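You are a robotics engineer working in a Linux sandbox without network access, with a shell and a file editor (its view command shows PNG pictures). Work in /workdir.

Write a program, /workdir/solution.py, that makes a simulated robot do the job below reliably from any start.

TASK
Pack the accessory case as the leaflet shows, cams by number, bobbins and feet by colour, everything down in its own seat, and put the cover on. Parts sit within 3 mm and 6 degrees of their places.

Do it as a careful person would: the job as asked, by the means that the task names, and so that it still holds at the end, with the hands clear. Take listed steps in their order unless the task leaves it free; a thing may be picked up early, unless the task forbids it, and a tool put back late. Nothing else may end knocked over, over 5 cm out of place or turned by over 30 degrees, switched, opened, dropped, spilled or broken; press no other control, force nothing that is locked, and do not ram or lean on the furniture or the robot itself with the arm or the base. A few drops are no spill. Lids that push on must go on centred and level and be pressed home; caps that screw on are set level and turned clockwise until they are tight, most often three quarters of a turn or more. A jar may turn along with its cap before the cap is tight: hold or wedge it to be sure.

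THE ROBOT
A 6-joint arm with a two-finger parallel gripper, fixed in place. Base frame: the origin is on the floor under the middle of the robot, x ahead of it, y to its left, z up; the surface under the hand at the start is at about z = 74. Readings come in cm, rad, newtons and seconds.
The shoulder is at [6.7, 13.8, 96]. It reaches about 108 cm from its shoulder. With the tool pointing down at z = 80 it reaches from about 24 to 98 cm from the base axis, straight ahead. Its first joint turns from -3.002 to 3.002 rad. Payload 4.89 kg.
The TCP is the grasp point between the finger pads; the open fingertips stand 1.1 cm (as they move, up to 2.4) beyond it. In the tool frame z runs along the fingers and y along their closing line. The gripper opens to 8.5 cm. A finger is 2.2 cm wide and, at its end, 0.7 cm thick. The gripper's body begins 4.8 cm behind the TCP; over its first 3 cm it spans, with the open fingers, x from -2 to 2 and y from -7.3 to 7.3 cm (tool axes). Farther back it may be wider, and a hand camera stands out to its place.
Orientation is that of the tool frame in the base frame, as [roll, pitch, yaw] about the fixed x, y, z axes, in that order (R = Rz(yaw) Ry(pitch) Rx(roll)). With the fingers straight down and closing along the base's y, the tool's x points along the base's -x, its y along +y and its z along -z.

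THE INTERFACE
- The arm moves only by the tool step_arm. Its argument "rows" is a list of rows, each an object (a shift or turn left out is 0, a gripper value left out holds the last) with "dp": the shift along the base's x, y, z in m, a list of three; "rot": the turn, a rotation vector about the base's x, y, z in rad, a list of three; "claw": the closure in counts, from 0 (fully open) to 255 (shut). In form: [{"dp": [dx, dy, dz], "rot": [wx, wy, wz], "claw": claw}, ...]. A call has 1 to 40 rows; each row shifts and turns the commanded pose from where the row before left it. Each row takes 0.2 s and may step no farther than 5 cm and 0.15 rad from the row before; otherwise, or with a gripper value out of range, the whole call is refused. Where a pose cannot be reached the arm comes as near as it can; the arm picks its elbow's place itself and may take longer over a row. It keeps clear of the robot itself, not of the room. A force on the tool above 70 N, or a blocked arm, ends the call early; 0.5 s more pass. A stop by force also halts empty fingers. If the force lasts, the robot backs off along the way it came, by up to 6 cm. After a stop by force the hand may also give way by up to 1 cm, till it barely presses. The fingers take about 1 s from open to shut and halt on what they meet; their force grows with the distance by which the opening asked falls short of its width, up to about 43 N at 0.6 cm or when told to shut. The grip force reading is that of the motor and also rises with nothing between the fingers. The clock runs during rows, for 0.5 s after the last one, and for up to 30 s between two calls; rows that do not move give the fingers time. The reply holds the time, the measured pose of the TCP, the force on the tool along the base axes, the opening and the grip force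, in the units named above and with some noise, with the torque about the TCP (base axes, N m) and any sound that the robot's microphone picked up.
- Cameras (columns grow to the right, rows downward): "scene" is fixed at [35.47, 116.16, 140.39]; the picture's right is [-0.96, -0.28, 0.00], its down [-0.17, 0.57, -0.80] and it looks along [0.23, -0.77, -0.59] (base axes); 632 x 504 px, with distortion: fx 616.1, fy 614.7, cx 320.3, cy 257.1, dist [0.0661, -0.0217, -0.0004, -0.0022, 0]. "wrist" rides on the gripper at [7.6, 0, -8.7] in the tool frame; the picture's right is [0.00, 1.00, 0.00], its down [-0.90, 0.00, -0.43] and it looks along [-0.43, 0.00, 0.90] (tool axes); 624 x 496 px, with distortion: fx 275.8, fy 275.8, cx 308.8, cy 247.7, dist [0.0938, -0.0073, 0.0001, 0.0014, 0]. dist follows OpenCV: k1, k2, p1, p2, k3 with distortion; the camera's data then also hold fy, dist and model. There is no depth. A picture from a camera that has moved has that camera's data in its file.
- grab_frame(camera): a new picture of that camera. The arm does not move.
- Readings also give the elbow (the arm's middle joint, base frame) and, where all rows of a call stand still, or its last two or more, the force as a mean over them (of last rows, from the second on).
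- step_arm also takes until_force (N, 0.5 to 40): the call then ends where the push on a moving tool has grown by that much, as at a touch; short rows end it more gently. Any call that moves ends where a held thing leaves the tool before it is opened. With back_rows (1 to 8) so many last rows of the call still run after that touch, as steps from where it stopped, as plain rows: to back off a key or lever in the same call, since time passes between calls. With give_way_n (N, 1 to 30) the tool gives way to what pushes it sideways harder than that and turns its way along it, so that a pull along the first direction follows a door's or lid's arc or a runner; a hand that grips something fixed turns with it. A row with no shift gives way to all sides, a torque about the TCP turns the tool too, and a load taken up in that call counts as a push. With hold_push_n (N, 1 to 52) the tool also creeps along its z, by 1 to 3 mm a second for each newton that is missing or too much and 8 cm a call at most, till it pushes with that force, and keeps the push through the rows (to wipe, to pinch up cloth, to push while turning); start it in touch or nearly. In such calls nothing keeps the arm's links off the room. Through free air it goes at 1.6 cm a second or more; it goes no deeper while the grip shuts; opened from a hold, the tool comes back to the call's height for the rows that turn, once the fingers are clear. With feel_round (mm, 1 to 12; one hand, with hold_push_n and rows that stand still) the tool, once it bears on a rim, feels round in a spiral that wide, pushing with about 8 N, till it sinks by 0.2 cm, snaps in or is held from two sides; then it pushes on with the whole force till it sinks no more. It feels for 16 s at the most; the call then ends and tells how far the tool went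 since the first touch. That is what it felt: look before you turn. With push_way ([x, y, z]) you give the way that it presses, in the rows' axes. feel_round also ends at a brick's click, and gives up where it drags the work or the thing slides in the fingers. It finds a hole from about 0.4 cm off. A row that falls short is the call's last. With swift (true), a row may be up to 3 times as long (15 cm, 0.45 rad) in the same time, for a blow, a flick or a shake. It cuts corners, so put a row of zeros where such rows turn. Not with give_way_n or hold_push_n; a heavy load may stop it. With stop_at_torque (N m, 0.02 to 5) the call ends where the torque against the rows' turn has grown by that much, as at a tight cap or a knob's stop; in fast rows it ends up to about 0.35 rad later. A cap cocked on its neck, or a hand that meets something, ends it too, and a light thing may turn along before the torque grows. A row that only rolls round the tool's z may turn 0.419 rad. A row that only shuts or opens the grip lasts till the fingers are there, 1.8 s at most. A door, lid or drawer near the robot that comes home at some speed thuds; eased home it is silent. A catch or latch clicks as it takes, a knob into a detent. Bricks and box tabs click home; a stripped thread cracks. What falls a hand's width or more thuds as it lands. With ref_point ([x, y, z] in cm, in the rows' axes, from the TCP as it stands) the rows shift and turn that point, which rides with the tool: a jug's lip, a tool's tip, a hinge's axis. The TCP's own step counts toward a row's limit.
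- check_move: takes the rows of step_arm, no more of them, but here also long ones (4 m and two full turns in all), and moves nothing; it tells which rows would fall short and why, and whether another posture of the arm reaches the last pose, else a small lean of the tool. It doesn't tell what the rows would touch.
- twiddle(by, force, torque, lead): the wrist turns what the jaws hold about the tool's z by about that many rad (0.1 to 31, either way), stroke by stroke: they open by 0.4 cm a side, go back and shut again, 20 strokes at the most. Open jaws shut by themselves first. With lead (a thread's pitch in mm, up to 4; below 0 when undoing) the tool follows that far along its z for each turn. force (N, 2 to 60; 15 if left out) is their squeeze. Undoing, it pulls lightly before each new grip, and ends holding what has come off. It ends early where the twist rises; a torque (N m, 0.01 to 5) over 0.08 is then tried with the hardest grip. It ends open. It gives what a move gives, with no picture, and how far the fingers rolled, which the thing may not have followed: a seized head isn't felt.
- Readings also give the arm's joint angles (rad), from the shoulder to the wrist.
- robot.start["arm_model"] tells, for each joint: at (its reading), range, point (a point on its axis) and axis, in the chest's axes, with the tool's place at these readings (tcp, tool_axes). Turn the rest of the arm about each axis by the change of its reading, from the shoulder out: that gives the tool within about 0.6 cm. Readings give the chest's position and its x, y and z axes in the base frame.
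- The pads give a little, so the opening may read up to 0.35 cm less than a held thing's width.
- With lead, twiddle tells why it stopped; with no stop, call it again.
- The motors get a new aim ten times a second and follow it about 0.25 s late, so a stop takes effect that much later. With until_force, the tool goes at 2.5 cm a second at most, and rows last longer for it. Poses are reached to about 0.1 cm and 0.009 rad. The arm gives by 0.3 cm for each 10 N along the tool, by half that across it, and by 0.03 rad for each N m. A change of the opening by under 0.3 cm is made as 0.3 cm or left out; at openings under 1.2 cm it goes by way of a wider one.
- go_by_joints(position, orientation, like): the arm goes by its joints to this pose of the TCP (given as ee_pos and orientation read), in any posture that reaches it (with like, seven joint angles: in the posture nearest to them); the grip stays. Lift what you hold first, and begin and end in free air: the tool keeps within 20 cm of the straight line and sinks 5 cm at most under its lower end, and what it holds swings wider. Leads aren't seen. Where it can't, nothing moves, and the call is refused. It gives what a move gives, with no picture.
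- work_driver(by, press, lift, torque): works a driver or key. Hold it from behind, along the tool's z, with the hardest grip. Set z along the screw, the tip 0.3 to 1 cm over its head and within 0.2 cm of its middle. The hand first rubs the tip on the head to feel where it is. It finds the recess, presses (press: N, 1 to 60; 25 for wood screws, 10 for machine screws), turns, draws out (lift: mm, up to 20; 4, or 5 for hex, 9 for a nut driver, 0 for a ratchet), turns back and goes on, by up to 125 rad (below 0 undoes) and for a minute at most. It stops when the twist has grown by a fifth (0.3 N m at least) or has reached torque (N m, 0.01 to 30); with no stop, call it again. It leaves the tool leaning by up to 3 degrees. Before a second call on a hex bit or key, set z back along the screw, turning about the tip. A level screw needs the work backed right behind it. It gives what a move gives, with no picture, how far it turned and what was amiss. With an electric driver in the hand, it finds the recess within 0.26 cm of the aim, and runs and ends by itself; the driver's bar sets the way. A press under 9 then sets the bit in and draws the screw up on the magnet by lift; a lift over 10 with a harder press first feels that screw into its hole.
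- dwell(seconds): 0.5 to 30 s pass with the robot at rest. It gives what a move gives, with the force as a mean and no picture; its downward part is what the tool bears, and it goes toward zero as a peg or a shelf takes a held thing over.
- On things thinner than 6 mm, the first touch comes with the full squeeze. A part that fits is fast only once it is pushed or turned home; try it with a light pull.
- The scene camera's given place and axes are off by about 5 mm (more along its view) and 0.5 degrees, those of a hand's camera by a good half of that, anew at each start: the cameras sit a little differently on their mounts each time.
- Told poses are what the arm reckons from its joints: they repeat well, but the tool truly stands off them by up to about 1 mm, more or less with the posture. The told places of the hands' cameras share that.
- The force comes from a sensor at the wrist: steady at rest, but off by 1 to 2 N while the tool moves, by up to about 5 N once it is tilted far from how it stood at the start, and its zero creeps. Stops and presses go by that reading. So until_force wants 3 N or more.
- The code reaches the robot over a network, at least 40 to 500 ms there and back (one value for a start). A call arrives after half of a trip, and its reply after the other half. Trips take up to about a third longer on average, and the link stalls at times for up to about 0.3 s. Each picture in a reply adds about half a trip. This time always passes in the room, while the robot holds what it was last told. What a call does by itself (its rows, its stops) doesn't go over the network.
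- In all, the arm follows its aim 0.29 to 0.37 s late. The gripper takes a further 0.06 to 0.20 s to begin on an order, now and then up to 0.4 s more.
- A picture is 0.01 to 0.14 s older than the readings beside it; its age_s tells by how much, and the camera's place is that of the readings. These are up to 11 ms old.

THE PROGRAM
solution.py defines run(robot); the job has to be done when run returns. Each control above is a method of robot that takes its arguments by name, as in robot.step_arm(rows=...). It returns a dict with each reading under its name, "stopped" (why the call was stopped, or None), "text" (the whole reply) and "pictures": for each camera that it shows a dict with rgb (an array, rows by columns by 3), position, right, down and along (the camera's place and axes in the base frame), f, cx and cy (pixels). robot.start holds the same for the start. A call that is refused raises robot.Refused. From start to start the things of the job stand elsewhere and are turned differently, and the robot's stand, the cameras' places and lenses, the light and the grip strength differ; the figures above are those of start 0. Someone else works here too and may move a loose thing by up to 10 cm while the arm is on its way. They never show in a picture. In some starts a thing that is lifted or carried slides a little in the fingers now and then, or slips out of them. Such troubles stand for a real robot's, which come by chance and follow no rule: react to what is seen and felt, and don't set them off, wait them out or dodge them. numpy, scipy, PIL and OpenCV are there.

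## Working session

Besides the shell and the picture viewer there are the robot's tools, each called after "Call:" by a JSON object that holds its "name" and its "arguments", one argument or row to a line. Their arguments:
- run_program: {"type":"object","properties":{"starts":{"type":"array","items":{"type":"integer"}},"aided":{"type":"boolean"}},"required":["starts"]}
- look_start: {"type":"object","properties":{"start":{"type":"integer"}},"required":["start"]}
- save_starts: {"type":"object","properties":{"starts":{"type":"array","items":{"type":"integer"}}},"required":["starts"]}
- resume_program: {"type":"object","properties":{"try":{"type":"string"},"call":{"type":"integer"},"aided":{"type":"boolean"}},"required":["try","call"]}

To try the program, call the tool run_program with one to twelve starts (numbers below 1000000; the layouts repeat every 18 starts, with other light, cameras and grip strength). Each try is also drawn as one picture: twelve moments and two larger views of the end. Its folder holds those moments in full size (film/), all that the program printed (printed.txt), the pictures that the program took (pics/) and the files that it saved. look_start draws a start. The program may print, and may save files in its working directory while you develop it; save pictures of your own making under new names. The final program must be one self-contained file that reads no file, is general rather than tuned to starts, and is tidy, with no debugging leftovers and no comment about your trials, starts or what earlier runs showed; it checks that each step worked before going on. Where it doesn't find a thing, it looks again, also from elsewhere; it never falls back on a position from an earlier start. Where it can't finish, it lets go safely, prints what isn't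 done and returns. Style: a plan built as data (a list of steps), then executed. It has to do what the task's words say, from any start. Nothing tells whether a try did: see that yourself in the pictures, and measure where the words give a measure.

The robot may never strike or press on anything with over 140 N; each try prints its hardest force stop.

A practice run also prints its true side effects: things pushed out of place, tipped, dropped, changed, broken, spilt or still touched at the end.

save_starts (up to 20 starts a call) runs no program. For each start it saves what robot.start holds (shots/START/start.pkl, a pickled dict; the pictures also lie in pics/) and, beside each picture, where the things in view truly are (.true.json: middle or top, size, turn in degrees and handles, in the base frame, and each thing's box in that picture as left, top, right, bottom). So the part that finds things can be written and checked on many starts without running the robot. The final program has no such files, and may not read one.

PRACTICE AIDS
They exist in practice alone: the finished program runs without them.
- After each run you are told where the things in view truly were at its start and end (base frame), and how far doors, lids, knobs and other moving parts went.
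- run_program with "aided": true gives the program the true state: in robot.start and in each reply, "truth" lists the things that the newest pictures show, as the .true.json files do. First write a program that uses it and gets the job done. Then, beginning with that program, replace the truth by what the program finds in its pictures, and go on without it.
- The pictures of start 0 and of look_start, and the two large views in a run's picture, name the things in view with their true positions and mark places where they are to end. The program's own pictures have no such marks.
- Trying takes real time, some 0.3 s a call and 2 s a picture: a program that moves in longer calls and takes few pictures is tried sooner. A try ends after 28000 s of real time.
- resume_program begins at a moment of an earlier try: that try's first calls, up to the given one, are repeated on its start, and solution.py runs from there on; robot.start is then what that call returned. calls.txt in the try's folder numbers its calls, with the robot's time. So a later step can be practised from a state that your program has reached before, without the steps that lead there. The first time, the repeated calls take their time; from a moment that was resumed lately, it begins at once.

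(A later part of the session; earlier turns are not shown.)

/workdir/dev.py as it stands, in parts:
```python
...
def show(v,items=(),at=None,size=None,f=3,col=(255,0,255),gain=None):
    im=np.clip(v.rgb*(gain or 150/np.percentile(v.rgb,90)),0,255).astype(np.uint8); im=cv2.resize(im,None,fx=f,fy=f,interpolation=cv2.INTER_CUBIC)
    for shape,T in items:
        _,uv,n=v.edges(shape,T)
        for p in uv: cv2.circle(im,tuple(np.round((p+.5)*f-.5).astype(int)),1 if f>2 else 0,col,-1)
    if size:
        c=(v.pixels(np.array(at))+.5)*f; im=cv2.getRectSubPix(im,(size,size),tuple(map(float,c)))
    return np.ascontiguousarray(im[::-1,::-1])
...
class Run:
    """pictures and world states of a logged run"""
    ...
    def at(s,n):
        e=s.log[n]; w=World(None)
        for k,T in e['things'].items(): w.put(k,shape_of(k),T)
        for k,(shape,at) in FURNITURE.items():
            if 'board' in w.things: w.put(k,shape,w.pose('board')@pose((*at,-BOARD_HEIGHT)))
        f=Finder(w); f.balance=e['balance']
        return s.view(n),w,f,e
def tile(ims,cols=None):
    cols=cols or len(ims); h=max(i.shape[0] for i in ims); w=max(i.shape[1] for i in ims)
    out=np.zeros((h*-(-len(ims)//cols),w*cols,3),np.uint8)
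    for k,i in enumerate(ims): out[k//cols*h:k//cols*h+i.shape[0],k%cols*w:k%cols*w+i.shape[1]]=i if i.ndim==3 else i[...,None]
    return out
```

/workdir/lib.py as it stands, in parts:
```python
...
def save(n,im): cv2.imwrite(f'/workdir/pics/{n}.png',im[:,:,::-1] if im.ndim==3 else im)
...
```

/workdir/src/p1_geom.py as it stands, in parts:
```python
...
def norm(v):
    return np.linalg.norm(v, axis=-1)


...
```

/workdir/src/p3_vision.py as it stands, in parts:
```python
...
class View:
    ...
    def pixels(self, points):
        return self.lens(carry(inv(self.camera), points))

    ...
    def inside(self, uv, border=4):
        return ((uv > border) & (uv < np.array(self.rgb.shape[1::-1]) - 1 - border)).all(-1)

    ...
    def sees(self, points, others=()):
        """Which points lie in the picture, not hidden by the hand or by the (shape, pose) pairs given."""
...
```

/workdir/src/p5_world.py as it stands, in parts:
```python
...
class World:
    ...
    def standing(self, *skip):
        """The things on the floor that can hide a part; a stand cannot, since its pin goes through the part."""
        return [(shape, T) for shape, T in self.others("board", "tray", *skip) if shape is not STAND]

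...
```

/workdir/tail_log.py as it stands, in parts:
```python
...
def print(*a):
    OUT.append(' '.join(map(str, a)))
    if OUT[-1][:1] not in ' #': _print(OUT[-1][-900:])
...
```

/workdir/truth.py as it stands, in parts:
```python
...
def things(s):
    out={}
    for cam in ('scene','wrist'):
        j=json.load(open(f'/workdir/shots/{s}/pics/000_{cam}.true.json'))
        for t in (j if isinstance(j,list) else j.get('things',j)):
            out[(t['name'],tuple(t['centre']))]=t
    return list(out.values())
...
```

Call:
{"name": "run_program", "arguments": {
  "starts": [192,193,194,195,196,197,201,204,206,208,199,200],
  "aided": true
}}

```text
start 192: the program ran to its end; ended at 1082 s after 566 calls; force stops 0; side effects: none; picture: runs/027_start192/film.png
truly, at the start (base frame, cm): stitch cam middle [86.0, 0.5, 76.2], turned -90.0 degrees; stitch cam middle [79.5, 7.5, 76.2], turned -90.0 degrees; stitch cam middle [79.5, -6.5, 76.2], turned -90.0 degrees; stitch cam middle [73.0, 0.5, 76.2], turned -90.0 degrees; stitch cam middle [86.0, 7.5, 76.2], turned -90.0 degrees; wound bobbin middle [73.0, -6.5, 76.2], turned -90.0 degrees; wound bobbin middle [73.0, 7.5, 76.2], turned -90.0 degrees; wound bobbin middle [86.0, -6.5, 76.2], turned -90.0 degrees; wound bobbin middle [79.5, 0.5, 76.2], turned -90.0 degrees; zigzag foot middle [76.3, 45.4, 76.4], turned 59.0 degrees; roller foot middle [73.0, 54.3, 76.4], turned -54.0 degrees; glide foot middle [66.5, 32.0, 75.2], turned -121.0 degrees; waxed thread reel middle [95.5, 20.1, 77.3], turned -136.0 degrees; oiler middle [99.1, -1.6, 77.8], turned 107.0 degrees; needle tube middle [79.3, -11.5, 77.7], turned 94.0 degrees; race brush middle [71.3, 60.2, 75.9], turned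 -155.0 degrees
truly, at the end (base frame, cm): accessory case cover middle [79.5, 24.0, 80.8], turned -90.0 degrees
orange bobbin: the held thing left the tool
brass foot: the held thing left the tool
reel: the held thing left the tool
The case is packed and its cover is on.
calls 566 pics 121 cpu 83

start 193: the program ran to its end; ended at 949 s after 473 calls; force stops 0; side effects: none; picture: runs/027_start193/film.png
truly, at the start (base frame, cm): stitch cam middle [86.0, 0.5, 76.2], turned -90.0 degrees; stitch cam middle [79.5, 7.5, 76.2], turned -90.0 degrees; stitch cam middle [79.5, -6.5, 76.2], turned -90.0 degrees; stitch cam middle [73.0, 0.5, 76.2], turned -90.0 degrees; stitch cam middle [86.0, 7.5, 76.2], turned -90.0 degrees; wound bobbin middle [73.0, -6.5, 76.2], turned -90.0 degrees; wound bobbin middle [73.0, 7.5, 76.2], turned -90.0 degrees; wound bobbin middle [86.0, -6.5, 76.2], turned -90.0 degrees; wound bobbin middle [79.5, 0.5, 76.2], turned -90.0 degrees; zigzag foot middle [76.5, 40.8, 76.4], turned 94.0 degrees; roller foot middle [73.5, 52.4, 76.4], turned -90.0 degrees; glide foot middle [64.6, 40.6, 75.2], turned 137.0 degrees; waxed thread reel middle [96.9, 36.7, 77.3], turned -54.0 degrees; oiler middle [90.8, -1.1, 77.8], turned -178.0 degrees; needle tube middle [96.4, -1.1, 77.7], turned -90.0 degrees; race brush middle [73.7, 60.6, 75.9], turned 13.0 degrees
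truly, at the end (base frame, cm): accessory case cover middle [79.5, 24.0, 80.8], turned -90.0 degrees; accessory case base middle [79.5, 24.0, 77.7], turned -90.0 degrees; accessory case board middle [85.0, 24.0, 75.2], turned -90.0 degrees
pink bobbin: the held thing left the tool
white foot: the fingers did not get it
brush: the held thing left the tool
oiler: the held thing left the tool
The case is packed and its cover is on.
calls 473 pics 106 cpu 77

start 194: the program ran to its end; ended at 1619 s after 753 calls; force stops 0; side effects: none; picture: runs/027_start194/film.png
truly, at the start (base frame, cm): stitch cam middle [81.0, 0.5, 76.2], turned -90.0 degrees; stitch cam middle [74.5, 7.5, 76.2], turned -90.0 degrees; stitch cam middle [74.5, -6.5, 76.2], turned -90.0 degrees; stitch cam middle [68.0, 0.5, 76.2], turned -90.0 degrees; stitch cam middle [81.0, 7.5, 76.2], turned -90.0 degrees; wound bobbin middle [68.0, -6.5, 76.2], turned -90.0 degrees; wound bobbin middle [68.0, 7.5, 76.2], turned -90.0 degrees; wound bobbin middle [81.0, -6.5, 76.2], turned -90.0 degrees; wound bobbin middle [74.5, 0.5, 76.2], turned -90.0 degrees; zigzag foot middle [67.2, 42.9, 76.4], turned -105.0 degrees; roller foot middle [68.2, 47.5, 76.4], turned -138.0 degrees; glide foot middle [66.8, 61.6, 76.4], turned 91.0 degrees; waxed thread reel middle [87.7, 17.4, 77.3], turned -49.0 degrees; oiler middle [88.5, -3.5, 77.8], turned -90.0 degrees; needle tube middle [90.9, 0.2, 77.7], turned 139.0 degrees; race brush middle [69.5, 58.5, 75.9], turned 0.0 degrees
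truly, at the end (base frame, cm): stitch cam middle [78.7, 32.2, 77.2], turned -90.0 degrees; stitch cam middle [78.7, 28.2, 77.2], turned -90.0 degrees; stitch cam middle [78.7, 24.0, 77.2], turned -90.0 degrees; stitch cam middle [78.7, 20.0, 77.2], turned -91.0 degrees; stitch cam middle [78.7, 15.9, 77.2], turned -90.0 degrees; wound bobbin middle [74.4, 32.6, 77.3], turned -120.0 degrees; wound bobbin middle [74.4, 29.5, 77.3], turned -15.0 degrees; wound bobbin middle [74.4, 26.4, 77.3], turned -103.0 degrees; wound bobbin middle [74.4, 23.3, 77.3], turned -90.0 degrees; zigzag foot middle [69.1, 53.0, 75.8], turned 30.0 degrees; roller foot middle [70.2, 29.3, 78.0], turned -90.0 degrees; glide foot middle [70.2, 26.1, 78.0], turned -90.0 degrees; waxed thread reel middle [74.4, 19.7, 78.9], turned -49.0 degrees; oiler middle [74.4, 15.6, 79.4], turned -90.0 degrees; needle tube middle [70.3, 22.7, 79.3], turned 121.0 degrees; race brush middle [70.1, 17.4, 77.5], turned -90.0 degrees
cam 2: the held thing left the tool
grey foot: the fingers did not get it
grey foot: the held thing left the tool
grey foot: there is no free way
grey foot: there is no free way
grey foot: there is no free way
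grey foot: there is no free way
grey foot: there is no free way
grey foot: there is no free way
grey foot: there is no free way
grey foot: there is no free way
grey foot: there is no free way
grey foot: there is no free way
grey foot: there is no free way
grey foot: there is no free way
Could not pack the grey foot: it would not go to its seat
needle tube: the held thing left the tool
Could not check the parts: not in its seat: grey foot
Not done: grey foot, cover
calls 753 pics 169 cpu 115

start 195: the program ran to its end; ended at 1032 s after 484 calls; force stops 0; side effects: none; picture: runs/027_start195/film.png
truly, at the start (base frame, cm): stitch cam middle [81.0, 5.5, 76.2], turned -90.0 degrees; stitch cam middle [74.5, 12.5, 76.2], turned -90.0 degrees; stitch cam middle [74.5, -1.5, 76.2], turned -90.0 degrees; stitch cam middle [68.0, 5.5, 76.2], turned -90.0 degrees; stitch cam middle [81.0, 12.5, 76.2], turned -90.0 degrees; wound bobbin middle [68.0, -1.5, 76.2], turned -90.0 degrees; wound bobbin middle [68.0, 12.5, 76.2], turned -90.0 degrees; wound bobbin middle [81.0, -1.5, 76.2], turned -90.0 degrees; wound bobbin middle [74.5, 5.5, 76.2], turned -90.0 degrees; zigzag foot middle [60.9, 40.2, 75.2], turned -141.0 degrees; roller foot middle [70.4, 50.1, 76.4], turned 90.0 degrees; glide foot middle [60.5, 30.4, 75.2], turned -7.0 degrees; waxed thread reel middle [90.9, 16.2, 77.3], turned -179.0 degrees; oiler middle [92.4, 3.9, 77.8], turned -70.0 degrees; needle tube middle [86.4, -2.5, 77.7], turned 31.0 degrees; race brush middle [65.4, 56.3, 75.9], turned 7.0 degrees
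truly, at the end (base frame, cm): accessory case cover middle [74.5, 29.0, 80.8], turned -90.0 degrees; folded blue shorts middle [52.0, -42.2, 76.3], turned -90.0 degrees; folded blue shorts middle [50.6, -43.0, 74.7], turned -91.0 degrees; blue shorts middle [74.6, -24.5, 77.1], its own corners (two of the hem, then the upper outer ends) [[73.4, -30.2, 74.5], [73.8, -19.2, 74.5], [76.6, -20.5, 77.3], [78.7, -20.6, 74.5]], the middle of its top edge [72.6, -15.3, 77.8], 25% lying open; grey mending basket middle [76.0, -24.4, 77.0], turned -90.0 degrees
cam 5: the held thing left the tool
grey foot: the held thing left the tool
brass foot: stopped in row 13: the held thing left the tool; the commanded pose is now the measured one
needle tube: the held thing left the tool
The case is packed and its cover is on.
calls 484 pics 106 cpu 70

start 196: the program ran to its end; ended at 1343 s after 619 calls; force stops 0; side effects: none; picture: runs/027_start196/film.png
truly, at the start (base frame, cm): stitch cam middle [71.0, -4.5, 76.2], turned -90.0 degrees; stitch cam middle [64.5, 2.5, 76.2], turned -90.0 degrees; stitch cam middle [64.5, -11.5, 76.2], turned -90.0 degrees; stitch cam middle [58.0, -4.5, 76.2], turned -90.0 degrees; stitch cam middle [71.0, 2.5, 76.2], turned -90.0 degrees; wound bobbin middle [58.0, -11.5, 76.2], turned -90.0 degrees; wound bobbin middle [58.0, 2.5, 76.2], turned -90.0 degrees; wound bobbin middle [71.0, -11.5, 76.2], turned -90.0 degrees; wound bobbin middle [64.5, -4.5, 76.2], turned -90.0 degrees; zigzag foot middle [51.6, 33.5, 75.2], turned -17.0 degrees; roller foot middle [60.2, 56.7, 76.4], turned -73.0 degrees; glide foot middle [49.8, 8.5, 75.2], turned -81.0 degrees; waxed thread reel middle [77.4, 3.0, 77.3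], turned 83.0 degrees; oiler middle [72.6, -16.3, 77.8], turned 138.0 degrees; needle tube middle [64.5, -16.6, 77.7], turned -162.0 degrees; race brush middle [56.7, 49.9, 75.9], turned -121.0 degrees
truly, at the end (base frame, cm): stitch cam middle [68.7, 27.2, 77.2], turned -89.0 degrees; stitch cam middle [86.6, 10.4, 75.9], turned 171.0 degrees; stitch cam middle [68.7, 19.0, 77.2], turned -90.0 degrees; stitch cam middle [68.7, 14.9, 77.2], turned -90.0 degrees; stitch cam middle [68.7, 10.9, 77.2], turned -90.0 degrees; wound bobbin middle [64.4, 27.6, 77.3], turned -121.0 degrees; wound bobbin middle [64.3, 24.5, 77.3], turned -15.0 degrees; wound bobbin middle [64.4, 21.4, 77.3], turned -91.0 degrees; wound bobbin middle [64.4, 18.3, 77.3], turned -90.0 degrees; zigzag foot middle [60.3, 27.6, 78.0], turned -90.0 degrees; roller foot middle [60.2, 24.3, 78.0], turned -91.0 degrees; glide foot middle [60.3, 21.1, 78.0], turned -90.0 degrees; waxed thread reel middle [64.4, 14.5, 78.9], turned 9.0 degrees; oiler middle [64.4, 10.5, 79.4], turned 168.0 degrees; needle tube middle [60.2, 17.7, 79.3], turned -162.0 degrees; race brush middle [60.2, 12.4, 77.5], turned -90.0 degrees
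cam 2: the held thing left the tool
Could not pack the cam 2: it is not to be found
grey foot: the held thing left the tool
reel: the held thing left the tool
Could not check the parts: not in its seat: cam 2
Not done: cam 2, cover
calls 619 pics 178 cpu 103

start 197: the program ran to its end; ended at 1225 s after 599 calls; force stops 0; side effects: none; picture: runs/027_start197/film.png
truly, at the start (base frame, cm): stitch cam middle [71.0, 0.5, 76.2], turned -90.0 degrees; stitch cam middle [64.5, 7.5, 76.2], turned -90.0 degrees; stitch cam middle [64.5, -6.5, 76.2], turned -90.0 degrees; stitch cam middle [58.0, 0.5, 76.2], turned -90.0 degrees; stitch cam middle [71.0, 7.5, 76.2], turned -90.0 degrees; wound bobbin middle [58.0, -6.5, 76.2], turned -90.0 degrees; wound bobbin middle [58.0, 7.5, 76.2], turned -90.0 degrees; wound bobbin middle [71.0, -6.5, 76.2], turned -90.0 degrees; wound bobbin middle [64.5, 0.5, 76.2], turned -90.0 degrees; zigzag foot middle [50.3, 39.3, 75.2], turned 83.0 degrees; roller foot middle [52.6, 21.5, 74.6], turned -13.0 degrees; glide foot middle [50.6, 25.6, 75.2], turned -119.0 degrees; waxed thread reel middle [81.2, 7.4, 77.3], turned -132.0 degrees; oiler middle [74.4, -12.3, 77.8], turned -100.0 degrees; needle tube middle [83.3, -17.0, 76.5], turned 29.0 degrees; race brush middle [59.9, 56.3, 75.9], turned 111.0 degrees
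truly, at the end (base frame, cm): accessory case cover middle [64.5, 24.0, 80.8], turned -90.0 degrees
cam 1: the held thing left the tool
cam 3: stopped in row 11: the held thing left the tool; the commanded pose is now the measured one
cam 4: stopped in row 7: the held thing left the tool; the commanded pose is now the measured one
cam 5: stopped in row 5: the held thing left the tool; the commanded pose is now the measured one
grey foot: the held thing left the tool
brass foot: the held thing left the tool
oiler: stopped in row 15: the held thing left the tool; the commanded pose is now the measured one
The case is packed and its cover is on.
calls 599 pics 134 cpu 96

start 201: the program ran to its end; ended at 1408 s after 667 calls; force stops 0; side effects: none; picture: runs/027_start201/film.png
truly, at the start (base frame, cm): stitch cam middle [81.0, 10.5, 76.2], turned -90.0 degrees; stitch cam middle [74.5, 17.5, 76.2], turned -90.0 degrees; stitch cam middle [74.5, 3.5, 76.2], turned -90.0 degrees; stitch cam middle [68.0, 10.5, 76.2], turned -90.0 degrees; stitch cam middle [81.0, 17.5, 76.2], turned -90.0 degrees; wound bobbin middle [68.0, 3.5, 76.2], turned -90.0 degrees; wound bobbin middle [68.0, 17.5, 76.2], turned -90.0 degrees; wound bobbin middle [81.0, 3.5, 76.2], turned -90.0 degrees; wound bobbin middle [74.5, 10.5, 76.2], turned -90.0 degrees; zigzag foot middle [71.3, 53.9, 76.4], turned -36.0 degrees; roller foot middle [69.1, 48.2, 76.4], turned -7.0 degrees; glide foot middle [61.9, 45.0, 75.2], turned 58.0 degrees; waxed thread reel middle [87.9, 29.3, 77.3], turned 8.0 degrees; oiler middle [94.1, 5.6, 77.8], turned 77.0 degrees; needle tube middle [78.5, -0.4, 77.7], turned -61.0 degrees; race brush middle [67.7, 70.6, 75.9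], turned 56.0 degrees
truly, at the end (base frame, cm): accessory case cover middle [74.5, 34.0, 80.8], turned -90.0 degrees; accessory case base middle [74.5, 34.0, 77.7], turned -90.0 degrees; accessory case board middle [80.0, 34.0, 75.2], turned -90.0 degrees; blue shorts middle [74.6, -19.5, 77.1], its own corners (two of the hem, then the upper outer ends) [[73.4, -25.2, 74.5], [73.8, -14.2, 74.5], [76.6, -15.5, 77.3], [78.7, -15.6, 74.5]], the middle of its top edge [72.6, -10.3, 77.8], 25% lying open; grey mending basket middle [76.0, -19.4, 77.0], turned -90.0 degrees
pink bobbin: the held thing left the tool
white foot: the held thing left the tool
needle tube: the held thing left the tool
needle tube: the fingers did not keep it
needle tube: the fingers did not get it
oiler: stopped in row 10: the held thing left the tool; the commanded pose is now the measured one
The case is packed and its cover is on.
calls 667 pics 148 cpu 137

start 204: the program ran to its end; ended at 1079 s after 494 calls; force stops 0; side effects: none; picture: runs/027_start204/film.png
truly, at the start (base frame, cm): stitch cam middle [81.0, 10.5, 76.2], turned -90.0 degrees; stitch cam middle [74.5, 17.5, 76.2], turned -90.0 degrees; stitch cam middle [74.5, 3.5, 76.2], turned -90.0 degrees; stitch cam middle [68.0, 10.5, 76.2], turned -90.0 degrees; stitch cam middle [81.0, 17.5, 76.2], turned -90.0 degrees; wound bobbin middle [68.0, 3.5, 76.2], turned -90.0 degrees; wound bobbin middle [68.0, 17.5, 76.2], turned -90.0 degrees; wound bobbin middle [81.0, 3.5, 76.2], turned -90.0 degrees; wound bobbin middle [74.5, 10.5, 76.2], turned -90.0 degrees; zigzag foot middle [60.9, 48.7, 75.2], turned 81.0 degrees; roller foot middle [68.0, 61.8, 76.4], turned -49.0 degrees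; glide foot middle [62.2, 39.6, 75.2], turned 146.0 degrees; waxed thread reel middle [92.3, 23.5, 77.3], turned -60.0 degrees; oiler middle [77.8, -3.4, 77.8], turned -99.0 degrees; needle tube middle [98.0, 9.5, 74.7], turned -91.0 degrees; race brush middle [67.6, 71.1, 75.9], turned 36.0 degrees
truly, at the end (base frame, cm): accessory case cover middle [74.5, 33.9, 80.8], turned -90.0 degrees; accessory case base middle [74.5, 34.0, 77.7], turned -90.0 degrees; accessory case board middle [80.0, 34.0, 75.2], turned -90.0 degrees
cam 5: the held thing left the tool
brass foot: the held thing left the tool
reel: the held thing left the tool
The case is packed and its cover is on.
calls 494 pics 111 cpu 80

start 206: the program ran to its end; ended at 1272 s after 554 calls; force stops 0; side effects: none; picture: runs/027_start206/film.png
truly, at the start (base frame, cm): stitch cam middle [66.0, 15.5, 76.2], turned -90.0 degrees; stitch cam middle [59.5, 22.5, 76.2], turned -90.0 degrees; stitch cam middle [59.5, 8.5, 76.2], turned -90.0 degrees; stitch cam middle [53.0, 15.5, 76.2], turned -90.0 degrees; stitch cam middle [66.0, 22.5, 76.2], turned -90.0 degrees; wound bobbin middle [53.0, 8.5, 76.2], turned -90.0 degrees; wound bobbin middle [53.0, 22.5, 76.2], turned -90.0 degrees; wound bobbin middle [66.0, 8.5, 76.2], turned -90.0 degrees; wound bobbin middle [59.5, 15.5, 76.2], turned -90.0 degrees; zigzag foot middle [43.1, 46.9, 75.2], turned -174.0 degrees; roller foot middle [44.5, 39.7, 75.2], turned 2.0 degrees; glide foot middle [51.0, 72.3, 76.4], turned -177.0 degrees; waxed thread reel middle [71.0, 32.4, 77.3], turned 41.0 degrees; oiler middle [79.3, 4.5, 77.8], turned 157.0 degrees; needle tube middle [59.3, 2.0, 77.7], turned -95.0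 degrees; race brush middle [46.8, 55.6, 74.7], turned 74.0 degrees
truly, at the end (base frame, cm): accessory case cover middle [59.5, 39.0, 80.8], turned -90.0 degrees; accessory case base middle [59.5, 39.0, 77.7], turned -90.0 degrees; accessory case board middle [65.0, 39.0, 75.2], turned -90.0 degrees
cam 3: the fingers did not get it
cam 4: the held thing left the tool
cam 4: the hand met something on its way down
cam 4: the hand met something on its way down
brass foot: the held thing left the tool
brass foot: it has slipped in the fingers
oiler: the held thing left the tool
The case is packed and its cover is on.
calls 554 pics 130 cpu 126

start 208: the program ran to its end; ended at 1091 s after 538 calls; force stops 0; side effects: none; picture: runs/027_start208/film.png
truly, at the start (base frame, cm): stitch cam middle [81.0, 5.5, 76.2], turned -90.0 degrees; stitch cam middle [74.5, 12.5, 76.2], turned -90.0 degrees; stitch cam middle [74.5, -1.5, 76.2], turned -90.0 degrees; stitch cam middle [68.0, 5.5, 76.2], turned -90.0 degrees; stitch cam middle [81.0, 12.5, 76.2], turned -90.0 degrees; wound bobbin middle [68.0, -1.5, 76.2], turned -90.0 degrees; wound bobbin middle [68.0, 12.5, 76.2], turned -90.0 degrees; wound bobbin middle [81.0, -1.5, 76.2], turned -90.0 degrees; wound bobbin middle [74.5, 5.5, 76.2], turned -90.0 degrees; zigzag foot middle [61.8, 30.8, 74.6], turned -163.0 degrees; roller foot middle [58.0, 28.0, 75.2], turned -67.0 degrees; glide foot middle [60.7, 14.7, 75.2], turned -10.0 degrees; waxed thread reel middle [91.8, 39.4, 77.3], turned -2.0 degrees; oiler middle [77.3, -8.3, 77.8], turned 0.0 degrees; needle tube middle [88.8, 4.8, 77.7], turned -173.0 degrees; race brush middle [66.5, 58.8, 75.9], turned 96.0 degrees
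truly, at the end (base frame, cm): accessory case cover middle [74.5, 29.0, 80.8], turned -90.0 degrees; accessory case base middle [74.5, 29.0, 77.7], turned -90.0 degrees
teal bobbin: the held thing left the tool
grey foot: the held thing left the tool
reel: it is not where it was
oiler: the held thing left the tool
The case is packed and its cover is on.
calls 538 pics 121 cpu 91

start 199: the program ran to its end; ended at 1228 s after 536 calls; force stops 0; side effects: none; picture: runs/027_start199/film.png
truly, at the start (base frame, cm): stitch cam middle [81.0, -4.5, 76.2], turned -90.0 degrees; stitch cam middle [74.5, 2.5, 76.2], turned -90.0 degrees; stitch cam middle [74.5, -11.5, 76.2], turned -90.0 degrees; stitch cam middle [68.0, -4.5, 76.2], turned -90.0 degrees; stitch cam middle [81.0, 2.5, 76.2], turned -90.0 degrees; wound bobbin middle [68.0, -11.5, 76.2], turned -90.0 degrees; wound bobbin middle [68.0, 2.5, 76.2], turned -90.0 degrees; wound bobbin middle [81.0, -11.5, 76.2], turned -90.0 degrees; wound bobbin middle [74.5, -4.5, 76.2], turned -90.0 degrees; zigzag foot middle [61.8, 25.8, 74.6], turned 122.0 degrees; roller foot middle [66.4, 46.9, 76.4], turned 87.0 degrees; glide foot middle [61.6, 31.0, 75.2], turned -48.0 degrees; waxed thread reel middle [92.4, -0.4, 77.3], turned 41.0 degrees; oiler middle [86.3, -4.7, 77.8], turned 150.0 degrees; needle tube middle [95.4, -13.9, 77.7], turned -11.0 degrees; race brush middle [70.7, 44.2, 75.9], turned -93.0 degrees
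truly, at the end (base frame, cm): accessory case cover middle [74.5, 19.1, 80.8], turned -90.0 degrees; accessory case base middle [74.5, 19.0, 77.7], turned -90.0 degrees
black bobbin: the held thing left the tool
brass foot: the held thing left the tool
brass foot: the fingers did not get it
white foot: the held thing left the tool
The case is packed and its cover is on.
calls 536 pics 122 cpu 92

start 200: the program ran to its end; ended at 1032 s after 475 calls; force stops 0; side effects: none; picture: runs/027_start200/film.png
truly, at the start (base frame, cm): stitch cam middle [66.0, 5.5, 76.2], turned -90.0 degrees; stitch cam middle [59.5, 12.5, 76.2], turned -90.0 degrees; stitch cam middle [59.5, -1.5, 76.2], turned -90.0 degrees; stitch cam middle [53.0, 5.5, 76.2], turned -90.0 degrees; stitch cam middle [66.0, 12.5, 76.2], turned -90.0 degrees; wound bobbin middle [53.0, -1.5, 76.2], turned -90.0 degrees; wound bobbin middle [53.0, 12.5, 76.2], turned -90.0 degrees; wound bobbin middle [66.0, -1.5, 76.2], turned -90.0 degrees; wound bobbin middle [59.5, 5.5, 76.2], turned -90.0 degrees; zigzag foot middle [44.6, 37.7, 75.2], turned 8.0 degrees; roller foot middle [47.9, 25.6, 75.2], turned -137.0 degrees; glide foot middle [51.9, 65.6, 76.4], turned -143.0 degrees; waxed thread reel middle [75.4, 25.3, 77.3], turned 39.0 degrees; oiler middle [76.8, 0.0, 77.8], turned -12.0 degrees; needle tube middle [79.0, -7.2, 77.7], turned 131.0 degrees; race brush middle [44.9, 41.8, 74.7], turned 174.0 degrees
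truly, at the end (base frame, cm): accessory case cover middle [59.5, 29.0, 80.8], turned -90.0 degrees; accessory case base middle [59.5, 29.0, 77.7], turned -90.0 degrees; accessory case board middle [65.0, 29.0, 75.2], turned -90.0 degrees; blue shorts middle [59.6, -24.5, 77.1], its own corners (two of the hem, then the upper outer ends) [[58.4, -30.2, 74.5], [58.8, -19.2, 74.5], [61.6, -20.5, 77.3], [63.7, -20.6, 74.5]], the middle of its top edge [57.6, -15.3, 77.8], 25% lying open; grey mending basket middle [61.0, -24.4, 77.0], turned -90.0 degrees; accessory case leaflet middle [90.5, 29.0, 87.3], turned -90.0 degrees
orange bobbin: the held thing left the tool
brush: the held thing left the tool
reel: it is not where it was
oiler: the held thing left the tool
The case is packed and its cover is on.
calls 475 pics 106 cpu 70
```

```bash
cd /workdir; grep -n "pack grey foot" -A60 runs/027_start194/trace.txt | grep -v "search\|big tray" | cut -c1-190 | head -50; echo; grep -n "pack cam 2" -A45 runs/027_start196/trace.txt | cut -c1-190 | head -50
```

```text
174:# pack grey foot t496 [249]
175-    plan grey foot onto tray open 2.30 w 0.9 grip [0.   0.   1.58] lean 0/0 skew 0 [249 0.0s]
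176-    track grey foot 0.71 moved [ 0.01 -0.08] 0.1 [252 0.0s]
177-    fingers asked -0.10 gap 0.00 force 19 F [ 0.  -0.5  0.4] [255 0.0s]
178-grey foot: the fingers did not get it
181-    inspect grey foot [67.2  42.88 76.44] False TRUE [69.4, 38.0, 76.4] y-120 t0 [262 0.9s]
183-    inspect grey foot [69.29 37.95 76.44] 0.80 [69.32 37.97 76.44] yaw -118.7 tilt 0 TRUE [69.4, 38.0, 76.4] y-120 t0 [270 0.7s]
184-    plan grey foot onto tray open 2.30 w 0.9 grip [0.   0.   1.58] lean 0/0 skew 0 [270 0.0s]
185-    track grey foot 0.85 moved [-0.03 -0.02] -1.2 [273 0.0s]
186-    fingers asked -0.10 gap 0.88 force 24 F [ 0.  -0.7  0.2] [276 0.0s]
187-    track grey foot 0.76 moved [-0.02  0.  ] 0.0 [277 0.0s]
188-    fingers asked -0.10 gap 0.00 force 19 F [-0.6 -0.5  0.1] [280 0.0s]
189-    DROPPED grey foot at [71.12 32.63 85.12] [280]
190-grey foot: the held thing left the tool
193-    inspect grey foot [69.32 37.97 76.24] False TRUE [70.0, 30.3, 77.7] y50 t106 [287 0.9s]
196-    inspect grey foot [69.83 30.27 77.58] 0.51 [69.87 30.28 78.16] yaw 66.5 tilt 112 TRUE [70.0, 30.3, 77.7] y50 t106 [297 5.1s]
197-    plan grey foot onto board ROUGH open 4.72 w 3.3 grip [-0.    0.    1.57] lean 0/0 skew 0 [297 0.2s]
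198-    fingers asked 0.60 gap 3.16 force 24 F [ 0.1 -1.   1. ] [303 0.0s]
200-    inspect grey foot [68.85 53.01 76.51] 0.74 [68.84 53.09 75.88] yaw 27.9 tilt 99 TRUE [68.9, 53.1, 75.8] y28 t99 [314 0.7s]
201-    plan grey foot onto board open 2.20 w 0.8 grip [0.9  0.   2.08] lean 54/20 skew 0 [314 0.1s]
202-    track grey foot 0.75 moved [-0.03 -0.03] 0.1 [319 0.0s]
203-    fingers asked -0.20 gap 0.88 force 24 F [0.5 0.4 1.8] [322 0.0s]
204-    track grey foot 0.62 moved [0.05 0.04] -0.0 [323 0.0s]
205-grey foot: there is no free way
206-    feel stop 0.35 short, F [ 0.3 -0.6  1.9] M [-0.1   0.24  0.09] [327 0.0s]
208-    inspect grey foot [68.85 53.01 75.89] 0.74 [68.76 52.97 75.88] yaw 28.3 tilt 99 TRUE [68.8, 53.0, 75.8] y28 t99 [336 0.7s]
209-    plan grey foot onto board open 2.20 w 0.8 grip [0.9  0.   2.08] lean 54/20 skew 0 [336 0.1s]
210-    track grey foot 0.74 moved [-0.01 -0.03] 0.1 [339 0.0s]
211-    fingers asked -0.20 gap 0.92 force 24 F [0.7 0.3 2. ] [342 0.0s]
212-    track grey foot 0.59 moved [0.07 0.05] -0.0 [343 0.0s]
213-grey foot: there is no free way
214-    feel stop 0.36 short, F [0.7 0.3 2. ] M [-0.12  0.25 -0.02] [347 0.0s]
216-    inspect grey foot [68.85 53.01 75.88] 0.73 [68.78 53.03 75.88] yaw 28.0 tilt 99 TRUE [68.9, 53.1, 75.8] y28 t99 [356 0.7s]
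217-    plan grey foot onto board open 2.20 w 0.8 grip [0.9  0.   2.08] lean 54/20 skew 0 [356 0.1s]
218-    track grey foot 0.69 moved [0.03 0.02] 0.0 [359 0.0s]
219-    fingers asked -0.20 gap 0.88 force 24 F [ 0.  -0.1  1.1] [362 0.0s]
220-    track grey foot 0.62 moved [-0.07 -0.03] -0.0 [363 0.0s]
221-grey foot: there is no free way
222-    feel stop 0.38 short, F [ 0.7 -0.1  1.8] M [-0.13  0.27  0.06] [367 0.0s]
224-    inspect grey foot [68.85 53.01 75.89] 0.73 [68.94 53.11 75.88] yaw 29.0 tilt 99 TRUE [69.0, 53.1, 75.8] y28 t99 [376 0.7s]
225-    plan grey foot onto board open 2.20 w 0.8 grip [0.9  0.   2.08] lean 54/20 skew 0 [376 0.1s]
226-    track grey foot 0.74 moved [-0.   -0.05] 0.1 [379 0.0s]
227-    fingers asked -0.20 gap 0.92 force 24 F [1.  0.3 2. ] [382 0.0s]
228-    track grey foot 0.63 moved [-0.07 -0.03] 0.0 [383 0.0s]
229-grey foot: there is no free way
230-    feel stop 0.39 short, F [ 1.  -0.4  2.6] M [-0.12  0.33  0.11] [387 0.0s]
232-    inspect grey foot [68.85 53.01 75.88] 0.72 [68.92 53.07 75.88] yaw 29.8 tilt 99 TRUE [69.0, 53.1, 75.8] y29 t99 [396 0.8s]
233-    plan grey foot onto board open 2.20 w 0.8 grip [0.9  0.   2.08] lean 54/20 skew 0 [396 0.1s]
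234-    track grey foot 0.74 moved [ 0.01 -0.01] 0.2 [399 0.0s]
--

41:# pack cam 2 t120 [45]
42-    plan cam 2 onto tray open 4.70 w 3.3 grip [0.   0.   2.04] lean 0/0 skew 0 [45 0.1s]
43-    track cam 2 0.81 moved [-0.01  0.06] 1.1 [48 0.0s]
44-    fingers asked 2.30 gap 3.29 force 32 F [-1.7  0.1 -0.2] [51 0.0s]
45-    track cam 2 0.77 moved [ 0.09 -0.03] 0.0 [52 0.0s]
46-    DROPPED cam 2 at [66.8  14.09 85.77] [55]
47-cam 2: the held thing left the tool
48-    search cam 2 0.00 [64.44 11.18 77.7 ] yaw 31.1 tilt 91  [62 0.7s]
49-    search cam 2 0.00 [64.5  11.06 78.29] yaw 35.2 tilt 83 anyhow [62 1.1s]
50-    inspect cam 2 [66.69 13.48 76.34] False TRUE [71.0, 2.5, 76.2] y-90 t0 [62 2.7s]
51-    search cam 2 0.00 [66.14 23.95 77.27] yaw 49.4 tilt 88  [72 0.7s]
52-    search cam 2 0.00 [70.52 24.02 78.63] yaw -101.3 tilt 60 anyhow [72 1.1s]
53-    inspect cam 2 [68.66 23.05 77.34] False TRUE [68.7, 27.2, 77.2] y-89 t0 [72 2.8s]
54-    took cam 2 113 s
55-Could not pack the cam 2: it is not to be found
56-# pack cam 3 t234 [104]
57-    plan cam 3 onto tray open 4.70 w 3.3 grip [0.   0.   2.04] lean 0/0 skew 0 [104 0.1s]
58-    track cam 3 0.80 moved [ 0.04 -0.04] -0.4 [107 0.0s]
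59-    fingers asked 2.30 gap 3.32 force 32 F [0.3 0.  0.4] [110 0.0s]
60-    track cam 3 0.77 moved [ 0.08 -0.06] 0.0 [111 0.0s]
61-    follow_load  still 0.80 n85 drop 0.80 (0.02) free 0.82 [0.01 0.02] [114 0.1s]
62-    big tray 0.79 n980 moved [0.07 0.01 0.  ] 0.07 [114]
63-    lower short -0.05 miss [0.05 0.04] F [-0.8  0.1  5.8] [119 0.0s]
64-    big tray 0.80 n1021 moved [-0.   -0.02  0.  ] -0.02 [123]
65-    track cam 3 0.79 moved [-0.04 -0.05] -0.0 [123 0.0s]
66-    shows_through 0.38 [123 0.0s]
67-    confirm cam 3 True [123 0.0s]
68-    took cam 3 36 s
69-# pack cam 4 t270 [123]
70-    plan cam 4 onto tray open 4.70 w 3.3 grip [0.   0.   2.04] lean 0/0 skew 0 [123 0.1s]
71-    track cam 4 0.60 moved [0.23 0.05] -0.5 [126 0.0s]
72-    fingers asked 2.30 gap 3.29 force 31 F [0.  0.5 0.2] [129 0.0s]
73-    track cam 4 0.72 moved [ 0.08 -0.07] -0.0 [130 0.0s]
74-    follow_load  still 0.80 n96 drop 0.81 (0.02) free 0.83 [0.   0.03] [133 0.1s]
75-    big tray 0.79 n1050 moved [ 0.03  0.02 -0.  ] -0.02 [133]
76-    feel stop 0.27 short, F [0.  0.2 0.8] M [-0.01 -0.03  0.02] [140 0.0s]
77-    lower short 0.02 miss [ 0.01 -0.05] F [0.  0.2 0.8] [140 0.0s]
78-    big tray 0.80 n1070 moved [ 0.02  0.02 -0.  ] 0.00 [144]
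79-    track cam 4 0.74 moved [-0.01 -0.04] 0.5 [144 0.0s]
80-    shows_through 0.33 [144 0.0s]
81-    confirm cam 4 True [144 0.0s]
82-    took cam 4 38 s
83-# pack cam 5 t307 [144]
84-    plan cam 5 onto tray open 4.70 w 3.3 grip [0.   0.   2.04] lean 0/0 skew 0 [144 0.4s]
85-    track cam 5 0.89 moved [0.16 0.05] -1.0 [147 0.0s]
86-    fingers asked 2.30 gap 3.32 force 33 F [-0.7  1.2  0. ] [150 0.0s]
--
347:# pack cam 2 t1130 [520]
348-    search cam 2 0.00   [524 0.2s]
349-    search cam 2 0.00  anyhow [524 0.1s]
```

```bash
cd /workdir && export OMP_NUM_THREADS=1 OPENBLAS_NUM_THREADS=1 && cat > t_x.py <<'EOF'
exec(open('/workdir/t_plan.py').read().split("if __name__")[0])
r=Run('027_start196'); P=np.array([86.6,10.4,75.9]); ims=[]
for n in r.log:
    if 55<n<105:
        v,w,f,e=r.at(n)
        if v.inside(v.pixels(P)):
            print(n,v.camera[:3,3],norm(v.camera[:3,3]-P),v.sees(P[None]),v.sees(P[None],w.standing()),[t for t in e['truth'] if t['name']=='stitch cam' and t['centre'][0]>80][:1]); ims.append(show(v,[w.things['leaflet']][:0],P,360,4))
lib.save('x',tile(ims[:12],4))
EOF
python t_x.py | cut -c1-250
```

```text
60 [58.86 20.23 95.72] 35.4854863374553 [ True] [ True] [{'name': 'stitch cam', 'centre': [86.6, 10.4, 75.9], 'size': [3.3, 3.3, 0.8], 'yaw': 171.0, 'tilt': 60, 'foot_top_z': [74.2, 77.7]}]
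62 [61.89  4.25 95.72] 32.270602532814266 [ True] [ True] [{'name': 'stitch cam', 'centre': [86.6, 10.4, 75.9], 'size': [3.3, 3.3, 0.8], 'yaw': 171.0, 'tilt': 60, 'foot_top_z': [74.2, 77.7]}]
64 [ 62.89   3.27 106.49] 39.35877835200483 [ True] [ True] [{'name': 'stitch cam', 'centre': [86.6, 10.4, 75.9], 'size': [3.3, 3.3, 0.8], 'yaw': 171.0, 'tilt': 60, 'foot_top_z': [74.2, 77.7]}]
66 [ 59.36  21.45 106.5 ] 42.43874991783225 [ True] [ True] [{'name': 'stitch cam', 'centre': [86.6, 10.4, 75.9], 'size': [3.3, 3.3, 0.8], 'yaw': 171.0, 'tilt': 60, 'foot_top_z': [74.2, 77.7]}]
70 [59.74 28.81 96.72] 38.65195048906757 [ True] [ True] [{'name': 'stitch cam', 'centre': [86.6, 10.4, 75.9], 'size': [3.3, 3.3, 0.8], 'yaw': 171.0, 'tilt': 60, 'foot_top_z': [74.2, 77.7]}]
74 [ 47.73  -9.21 106.01] 52.93780835689813 [False] [False] [{'name': 'stitch cam', 'centre': [86.6, 10.4, 75.9], 'size': [3.3, 3.3, 0.8], 'yaw': 171.0, 'tilt': 60, 'foot_top_z': [74.2, 77.7]}]
76 [ 47.63  18.83 105.87] 49.881394545189075 [ True] [ True] [{'name': 'stitch cam', 'centre': [86.6, 10.4, 75.9], 'size': [3.3, 3.3, 0.8], 'yaw': 171.0, 'tilt': 60, 'foot_top_z': [74.2, 77.7]}]
78 [ 47.73  46.79 105.87] 61.10128080768753 [False] [False] [{'name': 'stitch cam', 'centre': [86.6, 10.4, 75.9], 'size': [3.3, 3.3, 0.8], 'yaw': 171.0, 'tilt': 60, 'foot_top_z': [74.2, 77.7]}]
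82 [ 68.63  18.7  105.88] 35.92796010415982 [ True] [ True] [{'name': 'stitch cam', 'centre': [86.6, 10.4, 75.9], 'size': [3.3, 3.3, 0.8], 'yaw': 171.0, 'tilt': 60, 'foot_top_z': [74.2, 77.7]}]
84 [ 68.64 -11.28 105.89] 41.13884415398093 [ True] [ True] [{'name': 'stitch cam', 'centre': [86.6, 10.4, 75.9], 'size': [3.3, 3.3, 0.8], 'yaw': 171.0, 'tilt': 60, 'foot_top_z': [74.2, 77.7]}]
86 [ 69.39 -20.25 104.14] 45.08797702081734 [ True] [ True] [{'name': 'stitch cam', 'centre': [86.6, 10.4, 75.9], 'size': [3.3, 3.3, 0.8], 'yaw': 171.0, 'tilt': 60, 'foot_top_z': [74.2, 77.7]}]
88 [ 73.48  -0.25 104.09] 32.865748025136234 [ True] [ True] [{'name': 'stitch cam', 'centre': [86.6, 10.4, 75.9], 'size': [3.3, 3.3, 0.8], 'yaw': 171.0, 'tilt': 60, 'foot_top_z': [74.2, 77.7]}]
90 [ 67.55  21.77 104.15] 35.92043406987626 [ True] [ True] [{'name': 'stitch cam', 'centre': [86.6, 10.4, 75.9], 'size': [3.3, 3.3, 0.8], 'yaw': 171.0, 'tilt': 60, 'foot_top_z': [74.2, 77.7]}]
100 [ 49.43  17.94 104.16] 47.2980979188312 [ True] [ True] [{'name': 'stitch cam', 'centre': [86.6, 10.4, 75.9], 'size': [3.3, 3.3, 0.8], 'yaw': 171.0, 'tilt': 60, 'foot_top_z': [74.2, 77.7]}]
102 [ 35.36   5.02 104.09] 58.729213093216714 [False] [False] [{'name': 'stitch cam', 'centre': [86.6, 10.4, 75.9], 'size': [3.3, 3.3, 0.8], 'yaw': 171.0, 'tilt': 60, 'foot_top_z': [74.2, 77.7]}]
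104 [ 47.37 -18.01 104.06] 56.02583853922393 [ True] [ True] [{'name': 'stitch cam', 'centre': [86.6, 10.4, 75.9], 'size': [3.3, 3.3, 0.8], 'yaw': 171.0, 'tilt': 60, 'foot_top_z': [74.2, 77.7]}]
```

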